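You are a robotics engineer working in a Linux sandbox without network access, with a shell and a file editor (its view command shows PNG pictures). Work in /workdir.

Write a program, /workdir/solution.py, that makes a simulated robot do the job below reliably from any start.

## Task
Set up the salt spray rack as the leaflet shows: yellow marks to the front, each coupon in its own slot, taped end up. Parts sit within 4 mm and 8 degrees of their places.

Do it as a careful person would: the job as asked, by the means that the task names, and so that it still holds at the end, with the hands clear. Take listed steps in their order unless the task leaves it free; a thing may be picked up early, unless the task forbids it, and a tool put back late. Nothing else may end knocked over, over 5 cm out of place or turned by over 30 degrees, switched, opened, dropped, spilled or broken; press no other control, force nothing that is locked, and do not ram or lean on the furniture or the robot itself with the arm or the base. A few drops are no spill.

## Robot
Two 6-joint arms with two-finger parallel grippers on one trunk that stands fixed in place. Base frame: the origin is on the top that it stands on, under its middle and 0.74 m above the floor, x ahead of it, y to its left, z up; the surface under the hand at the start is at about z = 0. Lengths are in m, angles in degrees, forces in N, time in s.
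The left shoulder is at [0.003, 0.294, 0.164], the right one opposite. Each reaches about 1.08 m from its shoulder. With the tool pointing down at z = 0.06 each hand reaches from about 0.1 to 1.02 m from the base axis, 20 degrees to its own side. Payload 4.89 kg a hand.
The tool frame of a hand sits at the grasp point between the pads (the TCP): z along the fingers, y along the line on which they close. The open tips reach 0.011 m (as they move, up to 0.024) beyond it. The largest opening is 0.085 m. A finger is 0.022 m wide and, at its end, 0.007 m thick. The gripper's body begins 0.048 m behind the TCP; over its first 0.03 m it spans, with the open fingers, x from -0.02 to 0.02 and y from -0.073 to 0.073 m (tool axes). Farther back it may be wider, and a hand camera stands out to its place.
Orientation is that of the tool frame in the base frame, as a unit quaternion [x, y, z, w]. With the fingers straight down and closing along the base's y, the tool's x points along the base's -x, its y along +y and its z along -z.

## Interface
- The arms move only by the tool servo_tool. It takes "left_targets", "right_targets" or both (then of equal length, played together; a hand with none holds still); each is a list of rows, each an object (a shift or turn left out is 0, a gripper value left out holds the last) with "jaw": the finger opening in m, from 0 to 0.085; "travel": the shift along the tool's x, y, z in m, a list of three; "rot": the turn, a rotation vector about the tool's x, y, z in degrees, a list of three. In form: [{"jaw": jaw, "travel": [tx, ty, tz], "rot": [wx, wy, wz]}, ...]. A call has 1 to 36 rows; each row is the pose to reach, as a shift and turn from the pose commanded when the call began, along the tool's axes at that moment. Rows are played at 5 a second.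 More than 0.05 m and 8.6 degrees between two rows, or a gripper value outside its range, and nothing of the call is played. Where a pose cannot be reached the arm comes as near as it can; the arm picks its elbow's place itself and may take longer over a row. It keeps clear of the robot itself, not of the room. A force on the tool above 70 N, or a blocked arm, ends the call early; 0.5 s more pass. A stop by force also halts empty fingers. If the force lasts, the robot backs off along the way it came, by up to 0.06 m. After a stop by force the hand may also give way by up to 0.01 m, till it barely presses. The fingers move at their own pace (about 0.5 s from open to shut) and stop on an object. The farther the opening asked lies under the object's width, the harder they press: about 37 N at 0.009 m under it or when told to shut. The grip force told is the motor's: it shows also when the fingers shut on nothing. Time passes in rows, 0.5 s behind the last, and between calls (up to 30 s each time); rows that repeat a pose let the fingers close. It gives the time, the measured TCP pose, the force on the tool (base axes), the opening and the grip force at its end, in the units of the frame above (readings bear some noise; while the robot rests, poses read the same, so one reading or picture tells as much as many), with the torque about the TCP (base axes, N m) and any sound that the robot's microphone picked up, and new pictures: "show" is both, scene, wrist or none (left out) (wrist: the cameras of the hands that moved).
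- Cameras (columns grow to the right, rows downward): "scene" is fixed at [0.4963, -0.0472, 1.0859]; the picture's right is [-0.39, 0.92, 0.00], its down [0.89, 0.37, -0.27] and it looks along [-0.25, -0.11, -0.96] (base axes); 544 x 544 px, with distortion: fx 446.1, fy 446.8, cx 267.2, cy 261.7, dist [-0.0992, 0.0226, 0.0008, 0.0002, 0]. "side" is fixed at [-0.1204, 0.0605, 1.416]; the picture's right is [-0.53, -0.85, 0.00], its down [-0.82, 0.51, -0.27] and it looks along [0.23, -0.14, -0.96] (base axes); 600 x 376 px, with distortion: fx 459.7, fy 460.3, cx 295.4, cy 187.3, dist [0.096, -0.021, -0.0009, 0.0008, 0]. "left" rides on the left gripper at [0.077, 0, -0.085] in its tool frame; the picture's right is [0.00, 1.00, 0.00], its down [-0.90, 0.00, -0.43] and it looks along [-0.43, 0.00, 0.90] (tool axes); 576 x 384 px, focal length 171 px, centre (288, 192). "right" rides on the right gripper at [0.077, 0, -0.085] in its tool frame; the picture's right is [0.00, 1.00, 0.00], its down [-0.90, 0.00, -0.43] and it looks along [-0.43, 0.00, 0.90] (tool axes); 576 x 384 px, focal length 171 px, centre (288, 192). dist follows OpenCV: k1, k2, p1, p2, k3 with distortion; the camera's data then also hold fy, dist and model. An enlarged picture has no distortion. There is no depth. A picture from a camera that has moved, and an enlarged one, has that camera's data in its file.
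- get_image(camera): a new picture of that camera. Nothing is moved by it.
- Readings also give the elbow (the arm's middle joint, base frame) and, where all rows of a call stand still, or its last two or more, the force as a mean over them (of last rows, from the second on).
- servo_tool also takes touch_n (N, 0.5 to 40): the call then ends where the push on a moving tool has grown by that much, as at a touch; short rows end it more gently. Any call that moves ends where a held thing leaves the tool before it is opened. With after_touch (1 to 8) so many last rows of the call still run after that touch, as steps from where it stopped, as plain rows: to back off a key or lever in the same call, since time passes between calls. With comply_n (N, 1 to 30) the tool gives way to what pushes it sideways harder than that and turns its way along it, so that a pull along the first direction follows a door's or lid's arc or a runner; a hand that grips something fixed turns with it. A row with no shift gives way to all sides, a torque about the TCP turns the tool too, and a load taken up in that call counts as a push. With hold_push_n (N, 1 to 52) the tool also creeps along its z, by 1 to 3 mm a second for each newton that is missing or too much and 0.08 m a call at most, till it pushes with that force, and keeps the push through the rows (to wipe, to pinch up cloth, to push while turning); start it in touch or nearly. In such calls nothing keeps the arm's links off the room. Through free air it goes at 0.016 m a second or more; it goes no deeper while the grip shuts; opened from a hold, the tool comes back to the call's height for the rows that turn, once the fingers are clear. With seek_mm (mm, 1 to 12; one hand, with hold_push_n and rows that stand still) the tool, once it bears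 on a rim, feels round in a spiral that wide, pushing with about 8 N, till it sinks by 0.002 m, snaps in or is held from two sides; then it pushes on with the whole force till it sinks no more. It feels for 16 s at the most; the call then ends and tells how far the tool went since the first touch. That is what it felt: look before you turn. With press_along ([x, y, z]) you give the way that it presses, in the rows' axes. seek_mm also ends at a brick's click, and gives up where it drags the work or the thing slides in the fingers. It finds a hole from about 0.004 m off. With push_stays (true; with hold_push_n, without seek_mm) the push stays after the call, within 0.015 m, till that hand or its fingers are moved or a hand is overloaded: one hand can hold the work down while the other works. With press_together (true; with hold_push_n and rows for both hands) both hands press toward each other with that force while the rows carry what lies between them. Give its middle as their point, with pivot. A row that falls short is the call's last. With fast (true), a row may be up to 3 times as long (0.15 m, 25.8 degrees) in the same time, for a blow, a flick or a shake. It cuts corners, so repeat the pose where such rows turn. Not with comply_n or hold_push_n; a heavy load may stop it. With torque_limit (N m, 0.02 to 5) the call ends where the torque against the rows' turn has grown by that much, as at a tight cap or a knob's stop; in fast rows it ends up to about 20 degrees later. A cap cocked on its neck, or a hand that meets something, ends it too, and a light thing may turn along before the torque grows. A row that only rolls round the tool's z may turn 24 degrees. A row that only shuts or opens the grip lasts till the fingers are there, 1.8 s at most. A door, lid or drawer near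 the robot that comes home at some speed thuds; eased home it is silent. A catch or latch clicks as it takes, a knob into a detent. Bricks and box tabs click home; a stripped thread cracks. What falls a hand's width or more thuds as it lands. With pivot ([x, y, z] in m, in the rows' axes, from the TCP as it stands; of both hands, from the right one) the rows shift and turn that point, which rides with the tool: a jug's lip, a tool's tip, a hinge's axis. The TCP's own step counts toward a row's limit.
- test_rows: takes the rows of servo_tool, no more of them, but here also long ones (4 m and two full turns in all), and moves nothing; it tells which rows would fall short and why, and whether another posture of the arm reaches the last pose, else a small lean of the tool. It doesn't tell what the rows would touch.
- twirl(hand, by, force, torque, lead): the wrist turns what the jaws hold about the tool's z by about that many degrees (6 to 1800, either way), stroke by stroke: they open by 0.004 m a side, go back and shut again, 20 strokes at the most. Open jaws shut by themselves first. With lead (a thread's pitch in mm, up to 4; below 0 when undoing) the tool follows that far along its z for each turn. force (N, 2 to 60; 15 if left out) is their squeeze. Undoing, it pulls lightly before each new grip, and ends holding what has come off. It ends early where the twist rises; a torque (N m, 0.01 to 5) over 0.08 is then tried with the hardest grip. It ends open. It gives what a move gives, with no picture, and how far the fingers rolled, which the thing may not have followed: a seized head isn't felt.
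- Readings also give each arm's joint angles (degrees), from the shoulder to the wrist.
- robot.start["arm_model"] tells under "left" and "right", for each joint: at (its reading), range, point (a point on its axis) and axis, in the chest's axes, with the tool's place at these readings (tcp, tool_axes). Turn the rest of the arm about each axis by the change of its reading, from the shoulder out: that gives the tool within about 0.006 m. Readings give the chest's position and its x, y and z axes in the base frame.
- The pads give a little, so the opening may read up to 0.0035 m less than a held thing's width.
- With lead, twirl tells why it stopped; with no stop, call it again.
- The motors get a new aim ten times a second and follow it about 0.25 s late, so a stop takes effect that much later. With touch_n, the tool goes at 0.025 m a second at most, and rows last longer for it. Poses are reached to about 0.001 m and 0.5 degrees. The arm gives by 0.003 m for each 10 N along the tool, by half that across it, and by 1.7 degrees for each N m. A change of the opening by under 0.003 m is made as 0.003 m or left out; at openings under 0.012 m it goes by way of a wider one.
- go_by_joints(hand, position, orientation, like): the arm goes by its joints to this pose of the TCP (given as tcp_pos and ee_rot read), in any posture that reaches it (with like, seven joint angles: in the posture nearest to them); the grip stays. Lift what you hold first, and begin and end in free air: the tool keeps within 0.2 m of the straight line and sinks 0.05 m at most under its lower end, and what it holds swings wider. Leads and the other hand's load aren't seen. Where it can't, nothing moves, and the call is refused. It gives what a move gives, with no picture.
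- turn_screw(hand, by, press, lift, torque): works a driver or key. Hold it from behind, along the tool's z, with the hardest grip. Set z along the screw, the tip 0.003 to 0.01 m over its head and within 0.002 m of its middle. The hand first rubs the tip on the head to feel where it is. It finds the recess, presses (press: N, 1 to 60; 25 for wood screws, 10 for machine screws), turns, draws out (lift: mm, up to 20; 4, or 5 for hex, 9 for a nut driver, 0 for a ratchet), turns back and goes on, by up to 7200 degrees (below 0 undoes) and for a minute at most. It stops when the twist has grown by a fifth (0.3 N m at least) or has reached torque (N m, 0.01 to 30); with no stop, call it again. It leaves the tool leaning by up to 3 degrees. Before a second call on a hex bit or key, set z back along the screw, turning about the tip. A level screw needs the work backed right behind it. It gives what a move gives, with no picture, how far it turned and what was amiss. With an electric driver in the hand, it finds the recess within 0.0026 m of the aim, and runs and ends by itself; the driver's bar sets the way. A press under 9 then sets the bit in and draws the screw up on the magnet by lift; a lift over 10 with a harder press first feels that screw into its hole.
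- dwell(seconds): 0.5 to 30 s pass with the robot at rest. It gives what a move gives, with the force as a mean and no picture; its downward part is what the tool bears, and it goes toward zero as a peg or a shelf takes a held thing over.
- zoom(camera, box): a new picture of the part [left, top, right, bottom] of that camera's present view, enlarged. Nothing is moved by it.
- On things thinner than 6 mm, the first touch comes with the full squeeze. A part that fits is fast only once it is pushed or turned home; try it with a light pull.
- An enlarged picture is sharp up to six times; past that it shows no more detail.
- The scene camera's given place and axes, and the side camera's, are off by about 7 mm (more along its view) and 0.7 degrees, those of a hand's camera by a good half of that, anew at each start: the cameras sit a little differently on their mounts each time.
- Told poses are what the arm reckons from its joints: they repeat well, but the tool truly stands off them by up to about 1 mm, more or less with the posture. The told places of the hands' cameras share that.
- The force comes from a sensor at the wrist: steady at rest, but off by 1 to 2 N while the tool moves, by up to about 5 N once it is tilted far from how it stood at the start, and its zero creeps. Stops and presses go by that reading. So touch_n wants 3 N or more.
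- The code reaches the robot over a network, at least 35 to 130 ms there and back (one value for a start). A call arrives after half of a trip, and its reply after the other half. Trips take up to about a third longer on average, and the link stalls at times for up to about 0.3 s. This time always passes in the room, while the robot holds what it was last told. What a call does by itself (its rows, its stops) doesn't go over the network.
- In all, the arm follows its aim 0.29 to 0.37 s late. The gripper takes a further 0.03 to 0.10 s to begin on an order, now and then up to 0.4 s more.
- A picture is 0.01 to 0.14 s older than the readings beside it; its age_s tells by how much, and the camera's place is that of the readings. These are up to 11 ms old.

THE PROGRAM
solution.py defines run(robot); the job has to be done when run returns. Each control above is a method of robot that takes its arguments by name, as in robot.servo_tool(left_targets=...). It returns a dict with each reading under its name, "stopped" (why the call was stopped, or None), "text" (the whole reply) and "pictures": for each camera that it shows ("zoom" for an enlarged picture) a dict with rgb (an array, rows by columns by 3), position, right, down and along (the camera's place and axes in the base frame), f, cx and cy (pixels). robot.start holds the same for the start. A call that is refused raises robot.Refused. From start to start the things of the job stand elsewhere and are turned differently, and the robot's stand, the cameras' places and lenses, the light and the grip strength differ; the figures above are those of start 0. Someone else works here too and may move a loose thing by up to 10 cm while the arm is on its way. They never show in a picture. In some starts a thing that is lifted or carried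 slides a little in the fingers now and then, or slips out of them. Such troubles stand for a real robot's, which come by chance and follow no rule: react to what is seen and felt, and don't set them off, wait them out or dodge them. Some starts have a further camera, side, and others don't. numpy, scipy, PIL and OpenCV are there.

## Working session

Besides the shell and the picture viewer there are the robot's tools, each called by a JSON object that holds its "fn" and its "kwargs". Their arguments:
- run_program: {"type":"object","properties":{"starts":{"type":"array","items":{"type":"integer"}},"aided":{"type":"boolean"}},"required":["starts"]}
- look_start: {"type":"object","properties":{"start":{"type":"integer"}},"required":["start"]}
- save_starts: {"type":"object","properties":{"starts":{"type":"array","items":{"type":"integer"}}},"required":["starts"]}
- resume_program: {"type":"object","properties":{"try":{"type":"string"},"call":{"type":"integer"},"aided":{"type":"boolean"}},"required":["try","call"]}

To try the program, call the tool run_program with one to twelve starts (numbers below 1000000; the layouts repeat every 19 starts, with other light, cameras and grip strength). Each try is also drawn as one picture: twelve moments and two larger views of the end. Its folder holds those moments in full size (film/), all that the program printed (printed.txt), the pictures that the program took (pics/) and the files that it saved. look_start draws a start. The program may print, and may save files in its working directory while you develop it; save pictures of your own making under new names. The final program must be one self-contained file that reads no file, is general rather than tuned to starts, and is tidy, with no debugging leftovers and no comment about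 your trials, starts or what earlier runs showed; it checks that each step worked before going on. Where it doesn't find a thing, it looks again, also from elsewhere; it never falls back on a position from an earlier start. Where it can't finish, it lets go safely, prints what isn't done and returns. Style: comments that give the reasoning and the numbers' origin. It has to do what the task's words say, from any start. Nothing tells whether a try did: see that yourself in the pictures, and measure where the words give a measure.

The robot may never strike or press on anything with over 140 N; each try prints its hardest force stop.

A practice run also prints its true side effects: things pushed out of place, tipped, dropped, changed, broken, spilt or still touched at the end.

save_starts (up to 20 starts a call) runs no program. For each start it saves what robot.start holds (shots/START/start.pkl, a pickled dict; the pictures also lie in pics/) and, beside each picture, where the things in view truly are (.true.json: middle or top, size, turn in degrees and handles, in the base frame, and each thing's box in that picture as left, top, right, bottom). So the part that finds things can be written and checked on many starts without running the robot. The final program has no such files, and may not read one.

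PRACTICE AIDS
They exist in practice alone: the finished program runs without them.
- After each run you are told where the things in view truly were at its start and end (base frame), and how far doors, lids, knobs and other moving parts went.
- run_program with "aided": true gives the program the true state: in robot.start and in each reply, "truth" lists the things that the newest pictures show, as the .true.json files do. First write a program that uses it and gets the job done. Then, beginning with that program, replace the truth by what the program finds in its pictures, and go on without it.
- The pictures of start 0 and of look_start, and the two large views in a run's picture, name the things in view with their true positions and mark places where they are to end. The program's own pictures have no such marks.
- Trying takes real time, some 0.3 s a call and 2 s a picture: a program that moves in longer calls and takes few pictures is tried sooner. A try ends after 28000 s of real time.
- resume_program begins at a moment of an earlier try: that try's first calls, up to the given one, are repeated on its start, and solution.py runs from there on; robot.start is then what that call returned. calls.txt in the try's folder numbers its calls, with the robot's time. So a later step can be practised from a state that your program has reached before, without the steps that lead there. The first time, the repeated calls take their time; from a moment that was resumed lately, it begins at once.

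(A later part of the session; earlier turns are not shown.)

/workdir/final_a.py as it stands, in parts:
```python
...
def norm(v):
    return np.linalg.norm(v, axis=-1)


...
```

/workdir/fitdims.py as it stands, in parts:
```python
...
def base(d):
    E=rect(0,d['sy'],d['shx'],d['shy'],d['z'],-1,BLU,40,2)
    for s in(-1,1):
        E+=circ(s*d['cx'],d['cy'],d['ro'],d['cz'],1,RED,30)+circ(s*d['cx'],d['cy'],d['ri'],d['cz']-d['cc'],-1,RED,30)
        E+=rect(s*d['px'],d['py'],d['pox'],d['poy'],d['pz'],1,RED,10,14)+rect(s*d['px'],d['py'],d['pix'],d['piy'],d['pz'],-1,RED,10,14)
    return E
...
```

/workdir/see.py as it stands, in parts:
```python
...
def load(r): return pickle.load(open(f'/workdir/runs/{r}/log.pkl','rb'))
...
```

```bash
cd /workdir && sed -n 1,140p solution.py
```

```text
"""Sets up the salt spray rack as its leaflet shows.

1. The hand cameras sweep the table. Things are found by their colours and measured by fitting their
   edges, which also tells how the two cameras truly sit.
2. In the leaflet's order (combs, coupons from the back row to the front, collectors, funnels) each part
   gets the hand and grasp that have room at both ends. It is measured again before it is gripped and in
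   the fingers, is let into its seat by touch, and is looked at once it has been let go.
3. A part that has moved or slipped out is searched for and taken up as it lies, if need be by way of a
   stop on the table. If no grasp has room, it is pushed clear, or what is in the way is taken out first.
4. At the end the rack is looked over from all sides, and what is amiss is done again.
"""
from collections import Counter, namedtuple
from contextlib import suppress
from copy import copy
from functools import cached_property

import cv2
import numpy as np
from scipy.optimize import linear_sum_assignment
from scipy.spatial.transform import Rotation

# ------------------------------------------------------------------ poses
# A pose is a 4 x 4 matrix; lengths are in m, angles in degrees.


def pose(p=(0, 0, 0), R=None):
    T = np.eye(4)
    T[:3, 3] = p
    if R is not None:
        T[:3, :3] = R
    return T


def shift(x=0.0, y=0.0, z=0.0):
    return pose((x, y, z))


def turn(axis, angle):
    return pose(R=Rotation.from_euler(axis, angle, degrees=True).as_matrix())


def flat(x, y, yaw, z=0.0):
    """The pose of something that stands upright."""
    return shift(x, y, z) @ turn("z", yaw)


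def small(v):
    """The pose for a shift v[:3] and a rotation vector v[3:] (radians)."""
    return pose(v[:3], cv2.Rodrigues(np.asarray(v[3:6], float))[0])


def inv(T):
    return pose(-T[:3, :3].T @ T[:3, 3], T[:3, :3].T)


def apply(T, P):
    return np.asarray(P, float) @ T[:3, :3].T + T[:3, 3]


def rotvec(T):
    return Rotation.from_matrix(T[:3, :3]).as_rotvec(degrees=True)


def yaw_of(T):
    return np.degrees(np.arctan2(T[1, 0], T[0, 0]))


def norm(v):
    return np.linalg.norm(v, axis=-1)


def unit(v):
    v = np.asarray(v, float)
    return v / np.maximum(norm(v), 1e-12)[..., None]


def angle(a, b):
    return np.degrees(np.arccos(np.clip(unit(a) @ unit(b), -1, 1)))


def gap(A, B):
    """How far apart two poses are: (m, degrees)."""
    return norm(A[:3, 3] - B[:3, 3]), norm(rotvec(inv(A) @ B))


def between(A, B, t):
    R = Rotation.from_rotvec(t * rotvec(inv(A) @ B), degrees=True).as_matrix()
    return pose(A[:3, 3] + t * (B[:3, 3] - A[:3, 3]), A[:3, :3] @ R)


def frame(p, z, x):
    """The pose at p with this z axis and the x axis as near to x as can be."""
    z = unit(z)
    x = unit(np.asarray(x, float) - z * (z @ np.asarray(x, float)))
    return pose(p, np.column_stack([x, np.cross(z, x), z]))


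def grid(area, step, z):
    """Points at the height z all over an area, given by its near, far, right and left edge."""
    near, far, right, left = area
    return np.stack(np.meshgrid(np.arange(near, far, step), np.arange(right, left, step), z), -1).reshape(-1, 3)


def over(area, X):
    """Whether the points X all lie over such an area."""
    return np.all((X[..., :2] > area[::2]) & (X[..., :2] < area[1::2]))


DOWN = turn("y", 180)  # the tool's fingers straight down


# ------------------------------------------------------------------ the arms
# Link lengths are those of robot.start["arm_model"] with its joints turned to
# zero. The left arm is the mirror image of the right one. q holds the six
# moving joints (the third of the seven readings is always 0).
HANDS = ("left", "right")
MIRROR = {"left": np.array([1.0, -1.0, 1.0]), "right": np.ones(3)}
ARM_FOOT = np.array([0.06, -0.42, 0.164])
UPPER, FORE, ASIDE, WRIST, TOOL = 0.425, 0.392, 0.134, 0.100, 0.242
# The joints' ranges less a few degrees; the fifth also keeps off its two
# singular postures (0 and 180) and the elbow off the stretched one.
Q_LOW = np.array([-160.0, -90.0, 14.0, -60.0, 15.0, -171.0])
Q_HIGH = np.array([160.0, 105.0, 161.0, 265.0, 165.0, 171.0])
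UP = np.array([0.0, 0.0, 1.0])


def other(hand):
    return "left" if hand == "right" else "right"


def skeleton(hand, Q):
    """For rows of joint angles: the tool poses and the links' axes as capsules."""
    q1, q2, q3, q4, q5, q6 = np.radians(np.atleast_2d(Q)).T[:, :, None]
    u = np.cos(q1) * [1, 0, 0] + np.sin(q1) * [0, 1, 0]
    a = np.cross(UP, u)
    elbow = ARM_FOOT + UPPER * (np.sin(q2) * u + np.cos(q2) * UP)
    wrist = elbow + FORE * (np.sin(q2 + q3) * u + np.cos(q2 + q3) * UP)
    pitch = q2 + q3 - q4
    link = np.cos(pitch) * u - np.sin(pitch) * UP
    z = np.cos(q5) * a + np.sin(q5) * np.cross(a, link)
```

View /workdir/runs/035_start9034/film.png

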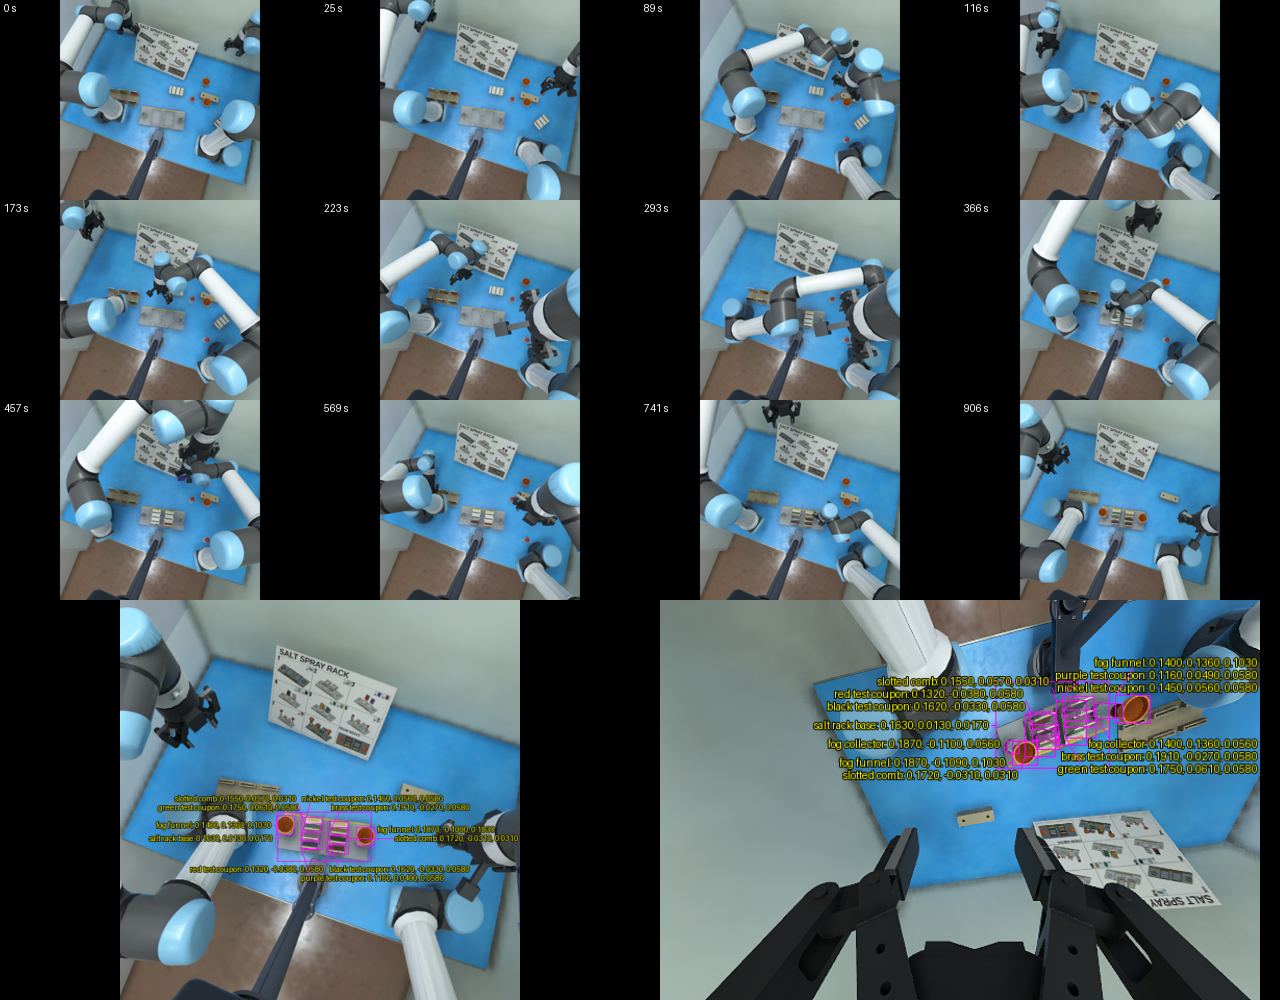

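```bash
cd /workdir && ls runs/035_start9034 runs/035_start9034/film && ls runs/035_start9034/pics | head -20 && ls runs/035_start9034/pics | wc -l
```

```text
runs/035_start9034:
calls.txt
film
film.png
pics
printed.txt
solution.py

runs/035_start9034/film:
00_0s.png
01_25s.png
02_89s.png
03_116s.png
04_173s.png
05_223s.png
06_293s.png
07_366s.png
08_457s.png
09_569s.png
10_741s.png
11_906s.png
000_left.json
000_left.png
000_right.json
000_right.png
000_scene.json
000_scene.png
000_side.json
000_side.png
003_zoom.json
003_zoom.png
004_zoom.json
004_zoom.png
007_zoom.json
007_zoom.png
009_zoom.json
009_zoom.png
014_zoom.json
014_zoom.png
017_zoom.json
017_zoom.png
286
```

```bash
cd /workdir && grep -n -i "leaflet\|either face\|both faces\|symmetr" solution.py | head -40; ls v | head -80
```

```text
1:"""Sets up the salt spray rack as its leaflet shows.
5:2. In the leaflet's order (combs, coupons from the back row to the front, collectors, funnels) each part
573:# The leaflet leans back by 30 degrees over its foot plate and prop.
575:LEAFLET = Kind("leaflet", Look(0.012, Block(box(-0.21, 0.21, 0, 0.002, 0, 0.3).moved(_SHEET), "white")),
1199:            if thing.kind is LEAFLET:  # its drawings show every part
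1308:        kinds = (LEAFLET, BASE, FULL_STAND, REST, COMB, COMB, FUNNEL, FUNNEL, COLLECTOR, COLLECTOR, *COUPONS)
1310:        self.leaflet, self.base, self.stand, self.rest = self.things[:4]
1472:        others = (LEAFLET, BASE, FULL_STAND, REST, COMB, FUNNEL, COLLECTOR)
1473:        for kinds, least in (((FUNNEL,), 0.08), ((LEAFLET, BASE), LIKELY), (others, 0.2), (others, 0.25)):
1502:# not matter if something has been moved there. Until the leaflet is found it stays above that.
1503:OVER_LOOSE, OVER_LEAFLET = 0.1, 0.29
1574:        return 0 if self.holds(hand) else OVER_LOOSE if self.scene.leaflet.known else OVER_LEAFLET
1636:        parks = [(room(q), q) for q in [*parks, *others[space.roomy(others, OVER_LEAFLET)]]]
1676:        if tool[2, 3] > OVER_LEAFLET:
1728:        views, things, offers = list(views), self.scene.leaflet.solids() if self.scene.leaflet.known else [], []
2005:def leaflet_steps(base):
2006:    """What the leaflet shows, step by step; left and right are as seen from the base's yellow front.
2025:        self.steps = leaflet_steps(self.scene.base)
2043:        for thing in (scene.leaflet, scene.base, scene.stand):
a.png
a1.png
a2.png
b.png
c.png
d.png
f1.txt
f2.txt
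f_006_start10.png
f_006_start6.png
f_006_start7.png
fake0_0.txt
fake0_1004.txt
fake0_1005.txt
fake0_1006.txt
fake0_1007.txt
fake0_1008.txt
fake0_1009.txt
fake0_1010.txt
fake0_1011.txt
fake0_1012.txt
fake0_1013.txt
fake0_1014.txt
fake0_1015.txt
fake100_0.txt
fake101_0.txt
fake102_0.txt
fake103_0.txt
fake104_0.txt
fake105_0.txt
fake106_0.txt
fake107_0.txt
fake108_0.txt
fake109_0.txt
fake10_0.txt
fake110_0.txt
fake111_0.txt
fake112_0.txt
fake113_0.txt
fake114_0.txt
fake115_0.txt
fake116_0.txt
fake117_0.txt
fake118_0.txt
fake119_0.txt
fake11_0.txt
fake120_0.txt
fake121_0.txt
fake122_0.txt
fake123_0.txt
fake124_0.txt
fake125_0.txt
fake126_0.txt
fake127_0.txt
fake127_1.txt
fake128_0.txt
fake129_0.txt
fake12_0.txt
fake130_0.txt
fake131_0.txt
fake132_0.txt
fake133_0.txt
fake134_0.txt
fake135_0.txt
fake136_0.txt
fake137_0.txt
fake138_0.txt
fake139_0.txt
fake13_0.txt
fake13_1000.txt
fake13_1001.txt
fake13_1002.txt
fake13_1003.txt
fake13_1004.txt
fake13_1005.txt
fake13_1006.txt
fake13_1007.txt
fake13_1008.txt
fake13_1009.txt
fake13_1010.txt
```

```bash
cd /workdir && cat > endchk.py <<'EOF'
import numpy as np
# base(x,y,yaw); brass black red green nickel purple (x,y,z,yaw); combs; collectors; funnels
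D={
9025:((.234,-.136,-88),[(.213,-.092,.058,-88),(.243,-.092,.058,-88),(.273,-.091,.058,-88),(.217,-.181,.058,-88),(.247,-.179,.058,-88),(.277,-.179,.058,92)],[(.236,-.18,.031,-88),(.233,-.092,.031,-88)],[(.23,-.011,.056),(.24,-.261,.056)],[(.239,-.261,.103),(.231,-.011,.103)]),
9027:((.315,.004,-101),[(.305,.052,.058,-101),(.334,.045,.058,79),(.364,.039,.058,-101),(.287,-.034,.058,-101),(.317,-.039,.058,-101),(.346,-.045,.058,-101)],[(.307,-.038,.031,-101),(.324,.047,.031,-101)],[(.339,.127,.056),(.291,-.118,.056)],[(.292,-.118,.103),(.339,.128,.103)]),
9028:((.282,.061,-86),[(.259,.104,.058,-86),(.289,.106,.058,94),(.319,.108,.058,-86),(.264,.016,.058,-86),(.294,.018,.058,-86),(.324,.02,.058,-86)],[(.284,.017,.031,-86),(.278,.105,.031,-86)],[(.274,.186,.056),(.29,-.064,.056)],[(.29,-.064,.103),(.274,.187,.103)]),
9030:((.264,.008,-90),[(.245,.052,.058,-90),(.275,.052,.058,90),(.305,.052,.058,-90),(.244,-.036,.058,-90),(.274,-.036,.058,-90),(.304,-.036,.058,-90)],[(.264,.052,.031,-90),(.264,-.036,.031,-90)],[(.263,-.117,.056),(.265,.132,.056)],[(.265,.133,.103),(.263,-.117,.103)]),
9031:((.229,.035,-145),[(.254,.075,.058,-145),(.271,.05,.058,-145),(.289,.026,.058,-145),(.182,.025,.058,-145),(.199,0,.058,-145),(.216,-.025,.058,-145)],[(.266,.059,.031,-145),(.193,.009,.031,-145)],[(.333,.106,.056),(.126,-.037,.056)],[(.126,-.037,.103),(.332,.106,.103)]),
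9032:((.277,-.037,-179),[(.322,-.016,.058,-179),(.322,-.046,.058,-179),(.322,-.076,.058,-179),(.233,-.018,.058,-179),(.234,-.048,.058,-179),(.235,-.078,.058,1)],[(.321,-.035,.031,-179),(.234,-.037,.031,-179)],[(.153,-.039,.056),(.403,-.034,.056)],[(.153,-.039,.103),(.403,-.034,.103)]),
9034:((.163,.013,101),[(.191,-.027,.058,-79),(.162,-.033,.058,-79),(.132,-.038,.058,101),(.175,.061,.058,-79),(.145,.056,.058,-79),(.116,.049,.058,-79)],[(.172,-.031,.031,101),(.155,.057,.031,101)],[(.14,.136,.056),(.187,-.11,.056)],[(.14,.136,.103),(.187,-.109,.103)]),
9035:((.266,.042,-92),[(.248,.086,.058,88),(.278,.086,.058,88),(.308,.084,.058,-92),(.246,-.002,.058,-92),(.276,-.002,.058,-92),(.306,-.002,.058,-92)],[(.265,-.002,.031,-92),(.267,.086,.031,-92)],[(.262,-.082,.056),(.271,.167,.056)],[(.262,-.082,.103),(.27,.167,.103)]),
9036:((.267,-.067,-91),[(.248,-.023,.058,-90),(.278,-.023,.058,-90),(.308,-.024,.058,-90),(.247,-.111,.058,-91),(.277,-.111,.058,-91),(.307,-.111,.058,-91)],[(.266,-.111,.031,-91),(.267,-.023,.031,-90)],[(.266,-.191,.056),(.269,.058,.056)],[(.269,.058,.103),(.266,-.191,.103)]),
9045:((.21,.181,165),[(.257,.189,.058,166),(.25,.16,.058,166),(.242,.131,.058,166),(.172,.212,.058,-14),(.165,.183,.058,166),(.158,.153,.058,166)],[(.252,.171,.031,166),(.167,.193,.031,166)],[(.331,.149,.056),(.089,.213,.056)],[(.331,.149,.103),(.089,.213,.103)]),
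9059:((.133,.004,-93),[(.116,.048,.058,-93),(.146,.046,.058,-93),(.176,.045,.058,-93),(.111,-.039,.058,-93),(.141,-.041,.058,-93),(.171,-.042,.058,-93)],[(.136,.047,.031,-93),(.131,-.04,.031,-93)],[(.126,-.122,.056),(.14,.128,.056)],[(.126,-.121,.103),(.14,.129,.103)]),
9079:((.365,-.048,-86),[(.343,-.007,.058,-86),(.373,-.004,.058,-86),(.402,-.001,.058,-86),(.349,-.093,.058,-86),(.379,-.091,.058,94),(.409,-.089,.058,-86)],[(.362,-.005,.031,-86),(.369,-.092,.031,-86)],[(.375,-.173,.056),(.355,.076,.056)],[(.355,.076,.103),(.375,-.173,.103)]),
}
rows=[]
for s,(b,cp,cb,co,fu) in D.items():
    c,n=np.cos(np.radians(b[2])),np.sin(np.radians(b[2]))
    f=lambda p:np.array([c*(p[0]-b[0])+n*(p[1]-b[1]),-n*(p[0]-b[0])+c*(p[1]-b[1]),p[2]])*1e3
    srt=lambda L:sorted(map(f,L),key=lambda v:v[0])
    P=np.array([*map(f,cp),*srt(cb),*srt(co),*srt(fu)])
    a=max(abs((p[3]-b[2]+90)%180-90) for p in cp); k=max(abs((p[3]-b[2]+180)%360-180) for p in cb)
    rows.append((s,P,a,k))
M=np.median([r[1] for r in rows],0)
for n,m in zip("brass black red green nickel purple comb comb coll coll funnel funnel".split(),M): print(n,m.round(1))
N=np.array([[-44,-19.5,58],[-44,10.5,58],[-44,40.5,58],[44,-19.5,58],[44,10.5,58],[44,40.5,58],[-44,0,31],[44,0,31],[-125,0,56],[125,0,56],[-125,0,103],[125,0,103]])
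for s,P,a,k in rows: print(s,"worst mm",np.linalg.norm(P-N,axis=1).max().round(1),"coupon yaw",a,"comb yaw",k)
EOF
python3 endchk.py
```

```text
brass [-43.8 -19.5  58. ]
black [-44.   10.5  58. ]
red [-43.9  40.4  58. ]
green [ 44.2 -19.7  58. ]
nickel [43.8 10.3 58. ]
purple [43.9 40.4 58. ]
comb [-44.   -0.2  31. ]
comb [44.   0.1 31. ]
coll [-125.1    0.2   56. ]
coll [ 1.251e+02 -1.000e-01  5.600e+01]
funnel [-1.251e+02 -1.000e-01  1.030e+02]
funnel [1.251e+02 1.000e-01 1.030e+02]
9025 worst mm 1.6 coupon yaw 0 comb yaw 0
9027 worst mm 2.2 coupon yaw 0 comb yaw 0
9028 worst mm 1.6 coupon yaw 0 comb yaw 0
9030 worst mm 1.4 coupon yaw 0 comb yaw 0
9031 worst mm 1.8 coupon yaw 0 comb yaw 0
9032 worst mm 1.5 coupon yaw 0 comb yaw 0
9034 worst mm 1.9 coupon yaw 0 comb yaw 0
9035 worst mm 1.7 coupon yaw 0 comb yaw 0
9036 worst mm 1.5 coupon yaw 1 comb yaw 1
9045 worst mm 1.5 coupon yaw 1 comb yaw 1
9059 worst mm 1.4 coupon yaw 0 comb yaw 0
9079 worst mm 1.6 coupon yaw 0 comb yaw 0
```

```bash
cd /workdir && sed -n 2000,2022p solution.py; sed -n 505,572p solution.py; ls v | grep -v '^fake' | head -60; ls pics | head; ls runs | head -20
```

```text
# Where a part that has met the rim of its seat is tried next (m, across its axis).
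NUDGES = 0.0013 * np.array([(0, 0), (0, 0), (1, 0), (-1, 0), (0, 1), (0, -1), (1, 1), (-1, -1), (1, -1), (-1, 1)])
PATIENCE = 18  # tries in a row that leave the rack no fuller, before the job is given up


def leaflet_steps(base):
    """What the leaflet shows, step by step; left and right are as seen from the base's yellow front.

    Combs go in with their yellow marks to the front. Their slots lean back by 20 degrees,
    and a coupon tips 3 degrees farther in its slot."""
    pockets = [Place(COMB, base, shift(x, 0, PLATE_Z), 0.007) for x in (-POCKET_X, POCKET_X)]
    sockets = [Place(COLLECTOR, base, shift(x, 0, PLATE_Z), 0.016) for x in (-SOCKET_X, SOCKET_X)]
    rows = [[Place(kind, pocket, shift(0, y - 0.0036, 0.006) @ turn("x", -20), 0.021,
                   shift(0, y - 0.004, 0.0055) @ turn("x", -23)) for kind, pocket in zip(COUPONS[i:], pockets)]
            for i, y in ((0, 0.03), (2, 0), (4, -0.03))]
    return [pockets, *rows, sockets, [Place(FUNNEL, socket, shift(z=0.048), 0.027) for socket in sockets]]


def square(X, reach):
    return X[0] - reach, X[0] + reach, X[1] - reach, X[1] + reach


class Job(Body):
    """A grasp that puts the pads' lowest corner level with F's origin (they are 22 mm wide)."""
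    p = np.radians(pitch)
    return Grasp(F @ shift(z=0.004 * np.cos(p) + 0.011 * abs(np.sin(p))), width, pitch, 0.004, cost, skim)


def shy_grasps(z, width):
    """Grasps of an upright part, z up, with the pads drawn back from its far side, for where that has no room."""
    return [Grasp(shift(0, np.sign(pitch) * back, z) @ ACROSS[0], width, pitch, 0.008, cost + 2 * (pitch in END_ON))
            for back, cost in ((0.004, 2), (0.007, 3)) for pitch in range(-50, 51, 10) if pitch]


def grounded(look, T):
    """The pose T, raised or lowered till the thing touches the table."""
    return shift(z=-apply(T, look.corners)[:, 2].min()) @ T


class Kind:
    """`spheres` are its shape while it is carried, `alike` the turns about z that leave
    it the same, `rests` the ways in which it can be put down, and `falls` others that it may fall into."""

    def __init__(self, name, look, solids=None, spheres=(), grasps=(), alike=(0,), rests=(), falls=()):
        self.name, self.look, self.solids = name, look, solids or look.solids
        self.spheres, self.grasps = np.array(spheres), [grasp for grasp in grasps if grasp.suits(self.solids)]
        self.alike = np.array([turn("z", a) for a in alike])
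        self.round = len(alike) > 2
        self.rests = [grounded(look, T) for T in rests]
        self.lies = [*rests, *falls]


class Thing:
    """T is where it was last seen; unless `known`, it may be somewhere else by now."""

    def __init__(self, kind):
        self.kind, self.name = kind, kind.name
        self.T, self.known = None, False

    @property
    def look(self):
        return self.kind.look

    def solids(self):
        return [s.moved(self.T) for s in self.kind.solids]

    def middle(self):
        return apply(self.T, self.look.centre)

    def points(self):
        return apply(self.T, self.look.spot[:40])


def painted(paint, *solids):
    return [Block(s, paint) for s in solids]


POCKET_X, SOCKET_X, PLATE_Z = 0.044, 0.125, 0.018
_POCKETS = [box(x - 0.0335, x + 0.0335, -0.0545, 0.0545, 0.016, 0.025) for x in (-POCKET_X, POCKET_X)]
_SOCKETS = [drum(0.0215, 0.016, 0.034, x) for x in (-SOCKET_X, SOCKET_X)]
# The plate's edges are rounded, so its outline is a little smaller than the plate.
BASE = Kind(
    "base",
    Look(0.008, *painted("grey", box(-0.1546, 0.1546, -0.0646, 0.0646, 0, 0.0172), *_POCKETS, *_SOCKETS),
         *painted("grey", *[drum(0.0168, 0.0341, 0.0341, x) for x in (-SOCKET_X, SOCKET_X)]),
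         Block(box(-0.1505, 0.1505, -0.0634, -0.0576, 0.0183, 0.0183), "yellow")),
    [box(-0.155, 0.155, -0.065, 0.065, 0, PLATE_Z), *_POCKETS, *_SOCKETS])
HOLDERS, HOLDER_DEPTH = [shift(x, y, 0.004) for x in (-0.082, 0, 0.082) for y in (-0.034, 0.034)], 0.016
STAND = Kind("stand", Look(0.008, *painted("beige", box(-0.115, 0.115, -0.05, 0.05, 0, 0.004), *[
    box(-0.0312, 0.0312, -0.0073, 0.0073, -0.001, 0.0158).moved(T) for T in HOLDERS])))
REST = Kind("rest", Look(0.006, Block(box(-0.065, 0.065, -0.022, 0.022, 0, 0.034), "beige")))
a.png
a1.png
a2.png
b.png
c.png
d.png
f1.txt
f2.txt
f_006_start10.png
f_006_start6.png
f_006_start7.png
m0.png
m1.png
m2.png
o1.txt
rand1.txt
rand2.txt
sol_018.py
sol_019.py
002_start2
003_start12
004_start12
005_start12
005_start3
006_start0
006_start1
006_start10
006_start11
006_start13
006_start15
006_start18
006_start22
006_start4
006_start5
006_start6
006_start7
007_start0
007_start12
008_start0
```

```bash
cd /workdir && python3 - <<'EOF'
import cv2,glob,numpy as np
ims=[]
for s in (9025,9031,9045,9079):
    f=sorted(glob.glob(f'runs/035_start{s}/film/*.png'))[-1]
    im=cv2.imread(f); print(f,im.shape)
    ims.append(cv2.resize(im,(640,640),interpolation=cv2.INTER_CUBIC))
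cv2.imwrite('v/b.png',np.vstack([np.hstack(ims[:2]),np.hstack(ims[2:])]))
EOF
ls runs/002_start2 runs/002_start2/pics | head -40; ls runs/003_start12 runs/003_start12/pics | head -40
```

```text
runs/035_start9025/film/11_959s.png (400, 640, 3)
runs/035_start9031/film/11_1078s.png (400, 640, 3)
runs/035_start9045/film/11_816s.png (400, 640, 3)
runs/035_start9079/film/11_998s.png (400, 640, 3)
runs/002_start2:
calls.txt
film
film.png
pics
printed.txt
solution.py

runs/002_start2/pics:
000_left.json
000_left.png
000_right.json
000_right.png
000_scene.json
000_scene.png
000_side.json
000_side.png
001_zoom.json
001_zoom.png
002_zoom.json
002_zoom.png
003_zoom.json
003_zoom.png
004_zoom.json
004_zoom.png
005_zoom.json
005_zoom.png
006_zoom.json
006_zoom.png
007_zoom.json
007_zoom.png
008_zoom.json
008_zoom.png
009_zoom.json
009_zoom.png
010_zoom.json
010_zoom.png
011_zoom.json
011_zoom.png
012_zoom.json
runs/003_start12:
calls.txt
e1.pkl
film
film.png
pics
printed.txt
solution.py

runs/003_start12/pics:
000_left.json
000_left.png
000_right.json
000_right.png
000_scene.json
000_scene.png
000_side.json
000_side.png
008_zoom.json
008_zoom.png
009_zoom.json
009_zoom.png
010_zoom.json
010_zoom.png
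015_zoom.json
015_zoom.png
016_zoom.json
016_zoom.png
017_zoom.json
017_zoom.png
022_zoom.json
022_zoom.png
023_zoom.json
023_zoom.png
024_zoom.json
024_zoom.png
029_zoom.json
029_zoom.png
030_zoom.json
030_zoom.png
```

View /workdir/v/b.png

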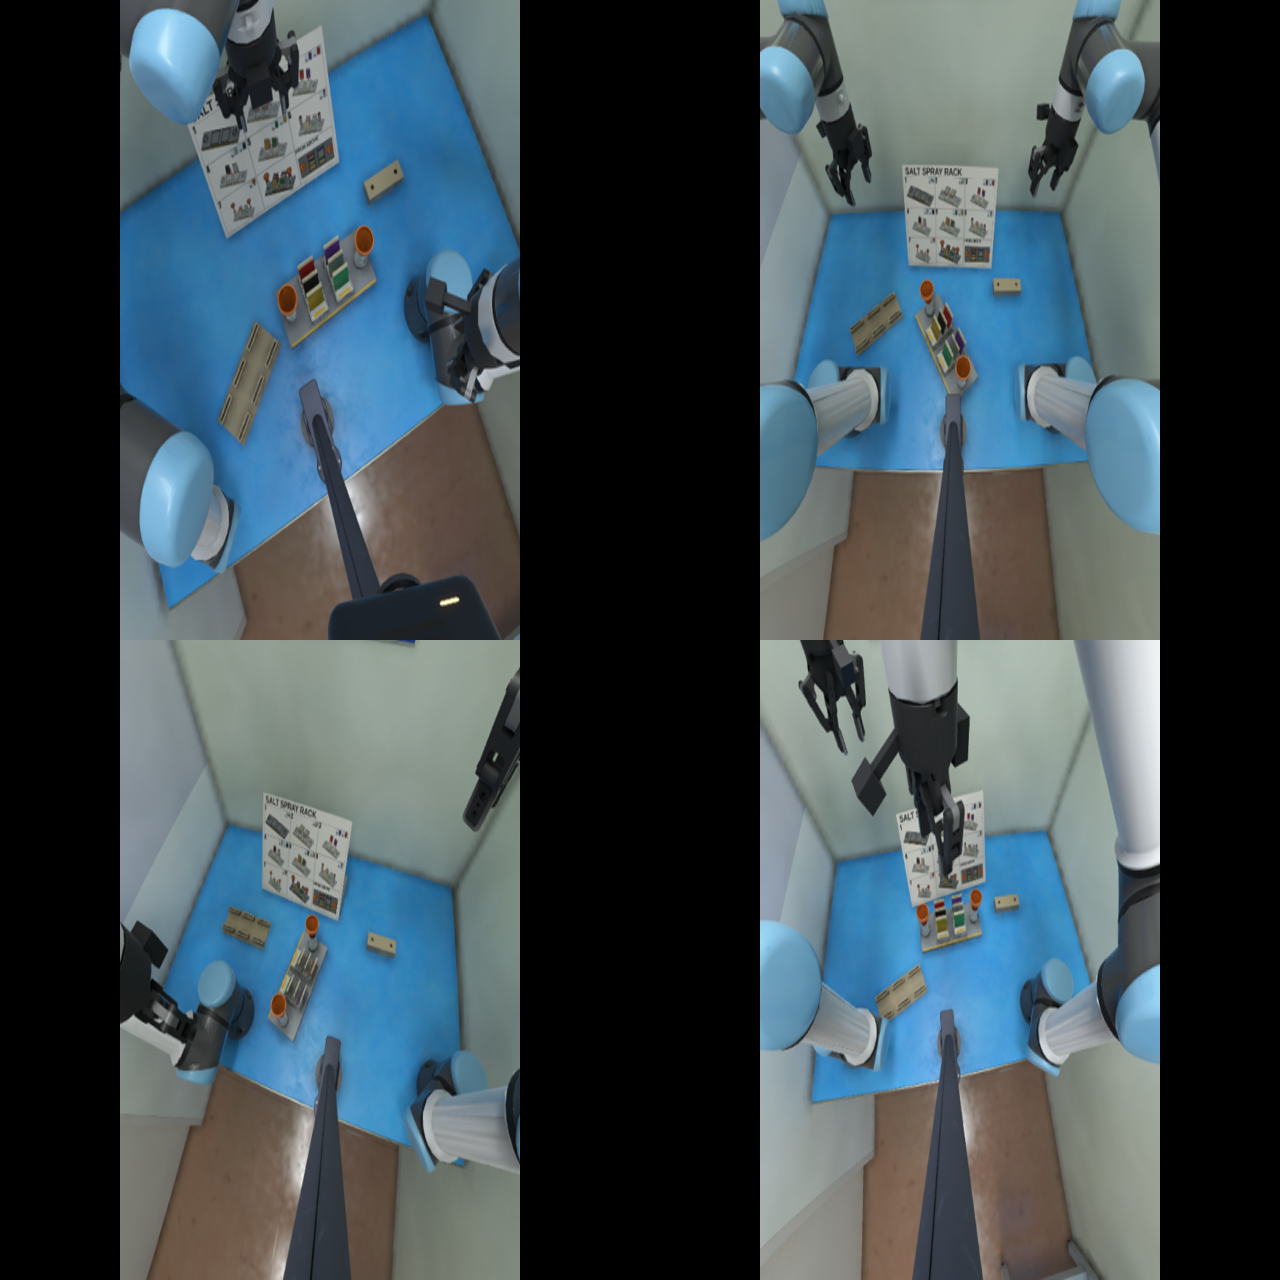

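```bash
cd /workdir && python3 - <<'EOF'
import cv2,glob,json,numpy as np
def best(run,X,last=None):
    fs=sorted(glob.glob(f'runs/{run}/pics/*_zoom.json'))
    if last: fs=fs[-last:]
    out=[]
    for f in fs:
        j=json.load(open(f))
        d=np.array(X)-j['position']; z=d@np.array(j['along'])
        if z<0.05: continue
        im=cv2.imread(f[:-4]+'png')
        u=j['cx']+j['f']*(d@np.array(j['right']))/z; v=j['cy']+j['f']*(d@np.array(j['down']))/z
        if 0.15<u/im.shape[1]<0.85 and 0.15<v/im.shape[0]<0.85: out.append((j['f']/z,f,u,v))
    return sorted(out,reverse=True)
print(open(sorted(glob.glob('runs/035_start9025/pics/*_zoom.json'))[-1]).read()[:600])
for r,X in (('035_start9025',(.567,-.088,.133)),('035_start9034',(.6,.15,.133)),('035_start9035',(.596,.032,.133)),('035_start9079',(.591,-.049,.133))):
    print(r,[(round(a),f[-14:]) for a,f,u,v in best(r,X)[:5]])
for r,X in (('035_start9025',(.234,-.136,.05)),('035_start9035',(.266,.042,.05))):
    print(r,[(round(a),f[-14:]) for a,f,u,v in best(r,X,12)[:8]])
EOF
```

```text
{"position": [0.4913, -0.1153, 0.3313], "right": [0.0786, -0.9969, -0.0012], "down": [-0.4997, -0.0404, 0.8652], "along": [-0.8626, -0.0673, -0.5014], "f": 543.1, "cx": 292.8, "cy": 338.4, "age_s": 0.024}
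035_start9025 [(1070, '/022_zoom.json'), (590, '/088_zoom.json'), (494, '/534_zoom.json'), (485, '/003_zoom.json'), (365, '/004_zoom.json')]
035_start9034 [(710, '/024_zoom.json'), (468, '/003_zoom.json')]
035_start9035 [(719, '/023_zoom.json'), (431, '/003_zoom.json'), (424, '/004_zoom.json')]
035_start9079 [(1050, '/012_zoom.json'), (738, '/589_zoom.json'), (513, '/523_zoom.json'), (469, '/003_zoom.json'), (456, '/004_zoom.json')]
035_start9025 [(1536, '/554_zoom.json'), (1490, '/556_zoom.json'), (1264, '/534_zoom.json'), (1112, '/552_zoom.json'), (889, '/549_zoom.json')]
035_start9035 [(1441, '/516_zoom.json'), (1396, '/511_zoom.json'), (1365, '/541_zoom.json'), (1358, '/531_zoom.json'), (1219, '/525_zoom.json'), (1087, '/533_zoom.json'), (668, '/495_zoom.json'), (665, '/512_zoom.json')]
```

```bash
cd /workdir && python3 - <<'EOF'
import cv2,numpy as np
fs=['035_start9025/pics/022','035_start9079/pics/012','035_start9025/pics/554','035_start9025/pics/556','035_start9035/pics/541','035_start9035/pics/531']
T=[]
for f in fs:
    im=cv2.imread(f'runs/{f}_zoom.png'); s=640/max(im.shape[:2]); im=cv2.resize(im,None,fx=s,fy=s,interpolation=cv2.INTER_CUBIC)
    t=np.zeros((640,640,3),np.uint8); t[:im.shape[0],:im.shape[1]]=im[:640,:640]; T.append(t)
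cv2.imwrite('v/b.png',np.vstack([np.hstack(T[0::2]),np.hstack(T[1::2])]))
EOF
```

```text
(no output)
```

View /workdir/v/b.png

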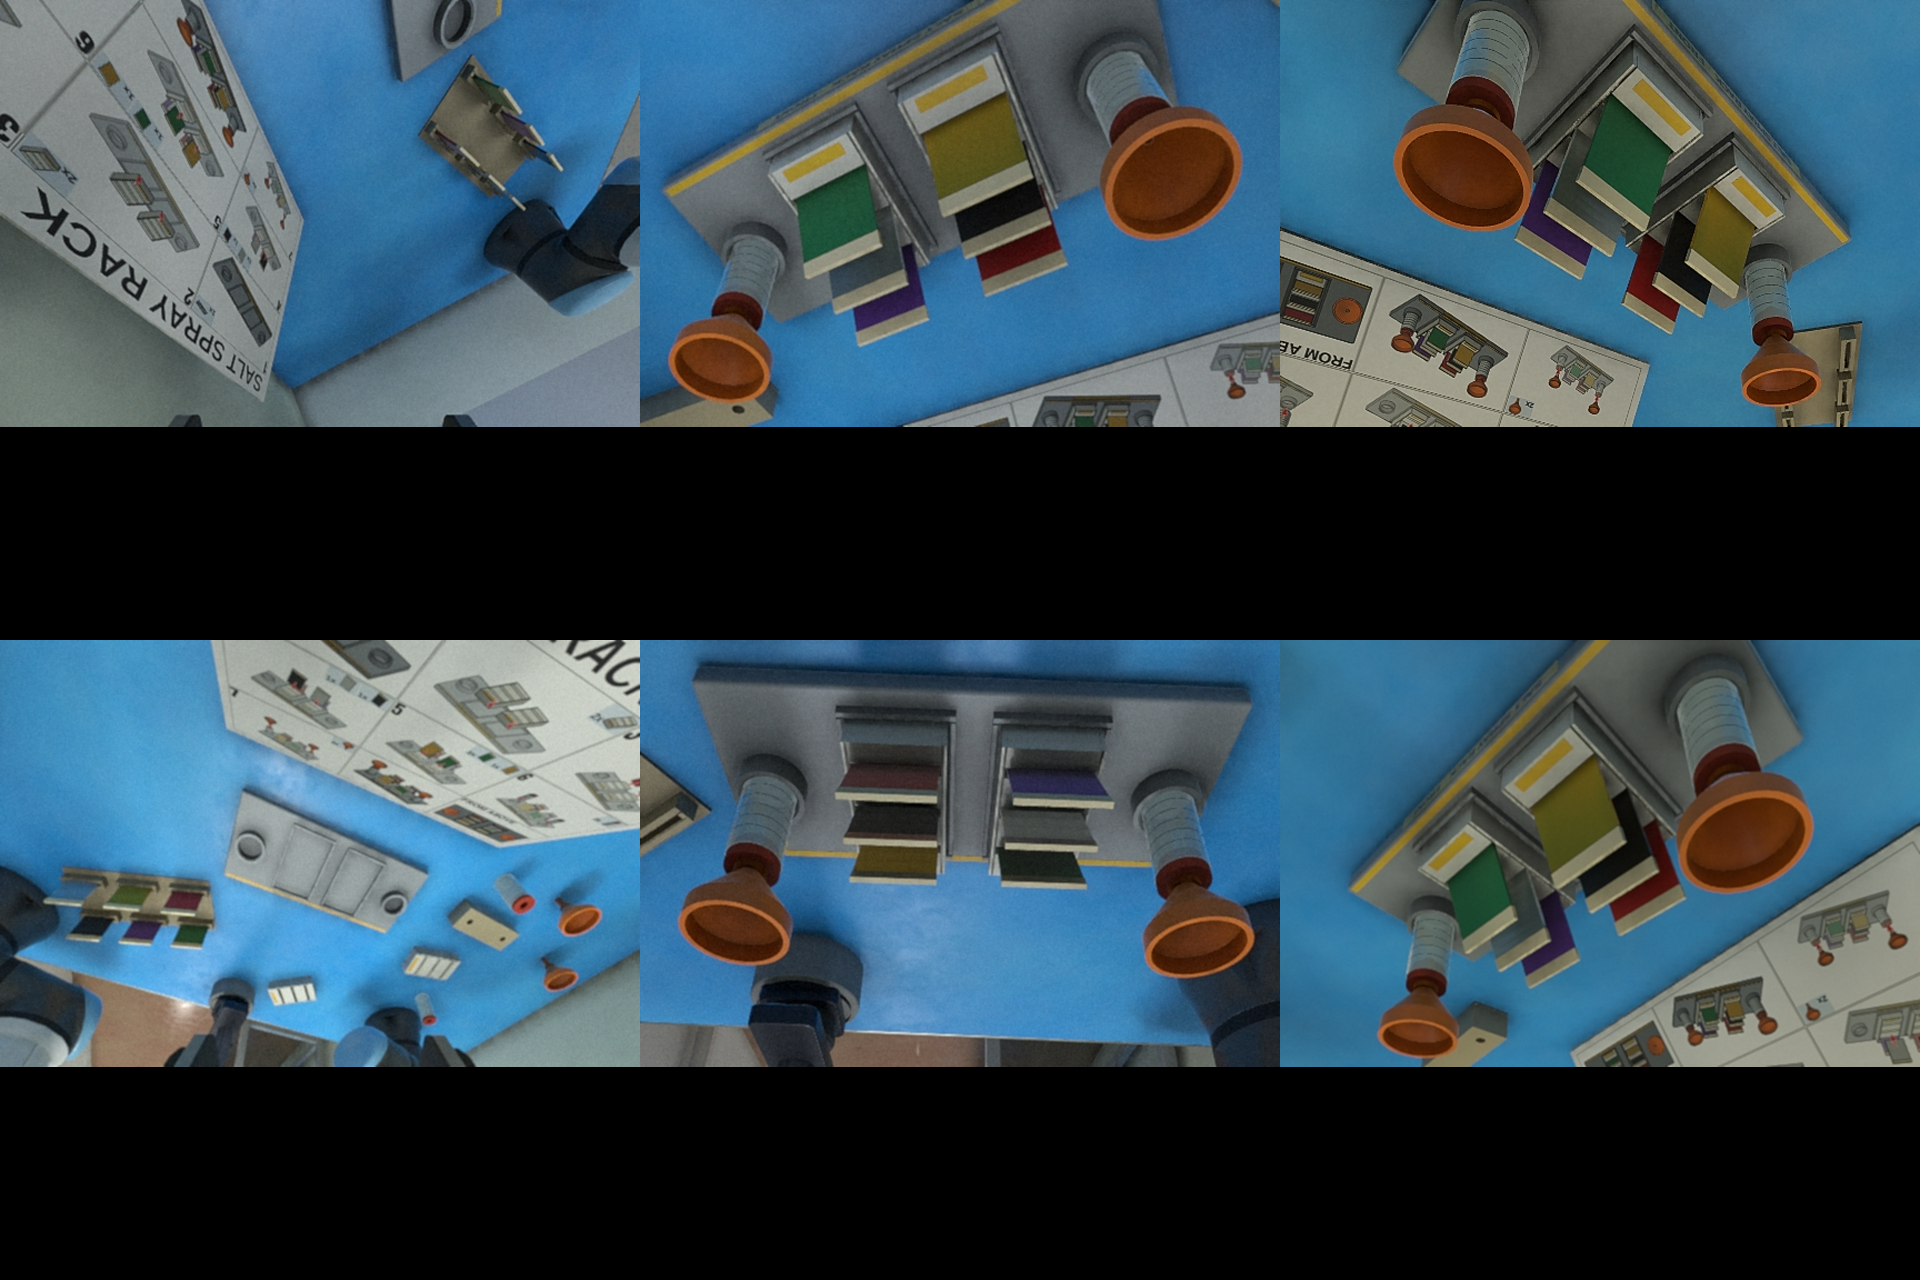

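```bash
cd /workdir && for d in runs/033_* runs/035_*; do cmp -s $d/solution.py solution.py || echo "DIFFERS $d"; echo "$d: $(tr '\n' '|' < $d/printed.txt | cut -c1-420)"; done; echo; cat runs/033_*/printed.txt runs/035_*/printed.txt | sort | uniq -c | sort -rn; grep -l "slipped out" runs/033_*/printed.txt runs/035_*/printed.txt | wc -l; grep -n "open(\|pickle\|truth\|imwrite" solution.py
```

```text
runs/033_start8999: The rack is set up.|
runs/033_start9000: Trouble: the collector has slipped out.|The rack is set up.|
runs/033_start9001: Trouble: the black has slipped out.|Trouble: there is no black that can be taken.|Trouble: there is no black that can be taken.|Trouble: there is no black that can be taken.|Trouble: there is no black that can be taken.|Trouble: there is no black that can be taken.|Trouble: there is no black that can be taken.|Trouble: there is no black that can be taken.|Trouble: the green has slipped out.|The rack is set up.|
runs/033_start9002: The rack is set up.|
runs/033_start9003: The rack is set up.|
runs/033_start9004: Trouble: the black has slipped out.|The rack is set up.|
runs/033_start9005: The rack is set up.|
runs/033_start9007: The rack is set up.|
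runs/033_start9010: The rack is set up.|
runs/033_start9014: The rack is set up.|
runs/033_start9020: The rack is set up.|
runs/033_start9023: The rack is set up.|
runs/035_start9025: Trouble: the purple has slipped out.|The rack is set up.|
runs/035_start9027: The rack is set up.|
runs/035_start9028: The rack is set up.|
runs/035_start9030: The rack is set up.|
runs/035_start9031: Trouble: the left hand has no way to move the comb.|Trouble: the funnel has slipped out.|Trouble: the funnel has slipped out.|The rack is set up.|
runs/035_start9032: The rack is set up.|
runs/035_start9034: Trouble: the fingers met something on their way to the comb.|The rack is set up.|
runs/035_start9035: Trouble: the comb is not between the fingers.|The rack is set up.|
runs/035_start9036: The rack is set up.|
runs/035_start9045: The rack is set up.|
runs/035_start9059: Trouble: the comb is not between the fingers.|The rack is set up.|
runs/035_start9079: Trouble: the black has slipped out.|Trouble: the collector has slipped out.|Trouble: the collector has slipped out.|The rack is set up.|

     24 The rack is set up.
      7 Trouble: there is no black that can be taken.
      3 Trouble: the collector has slipped out.
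      3 Trouble: the black has slipped out.
      2 Trouble: the funnel has slipped out.
      2 Trouble: the comb is not between the fingers.
      1 Trouble: the purple has slipped out.
      1 Trouble: the left hand has no way to move the comb.
      1 Trouble: the green has slipped out.
      1 Trouble: the fingers met something on their way to the comb.
6
```

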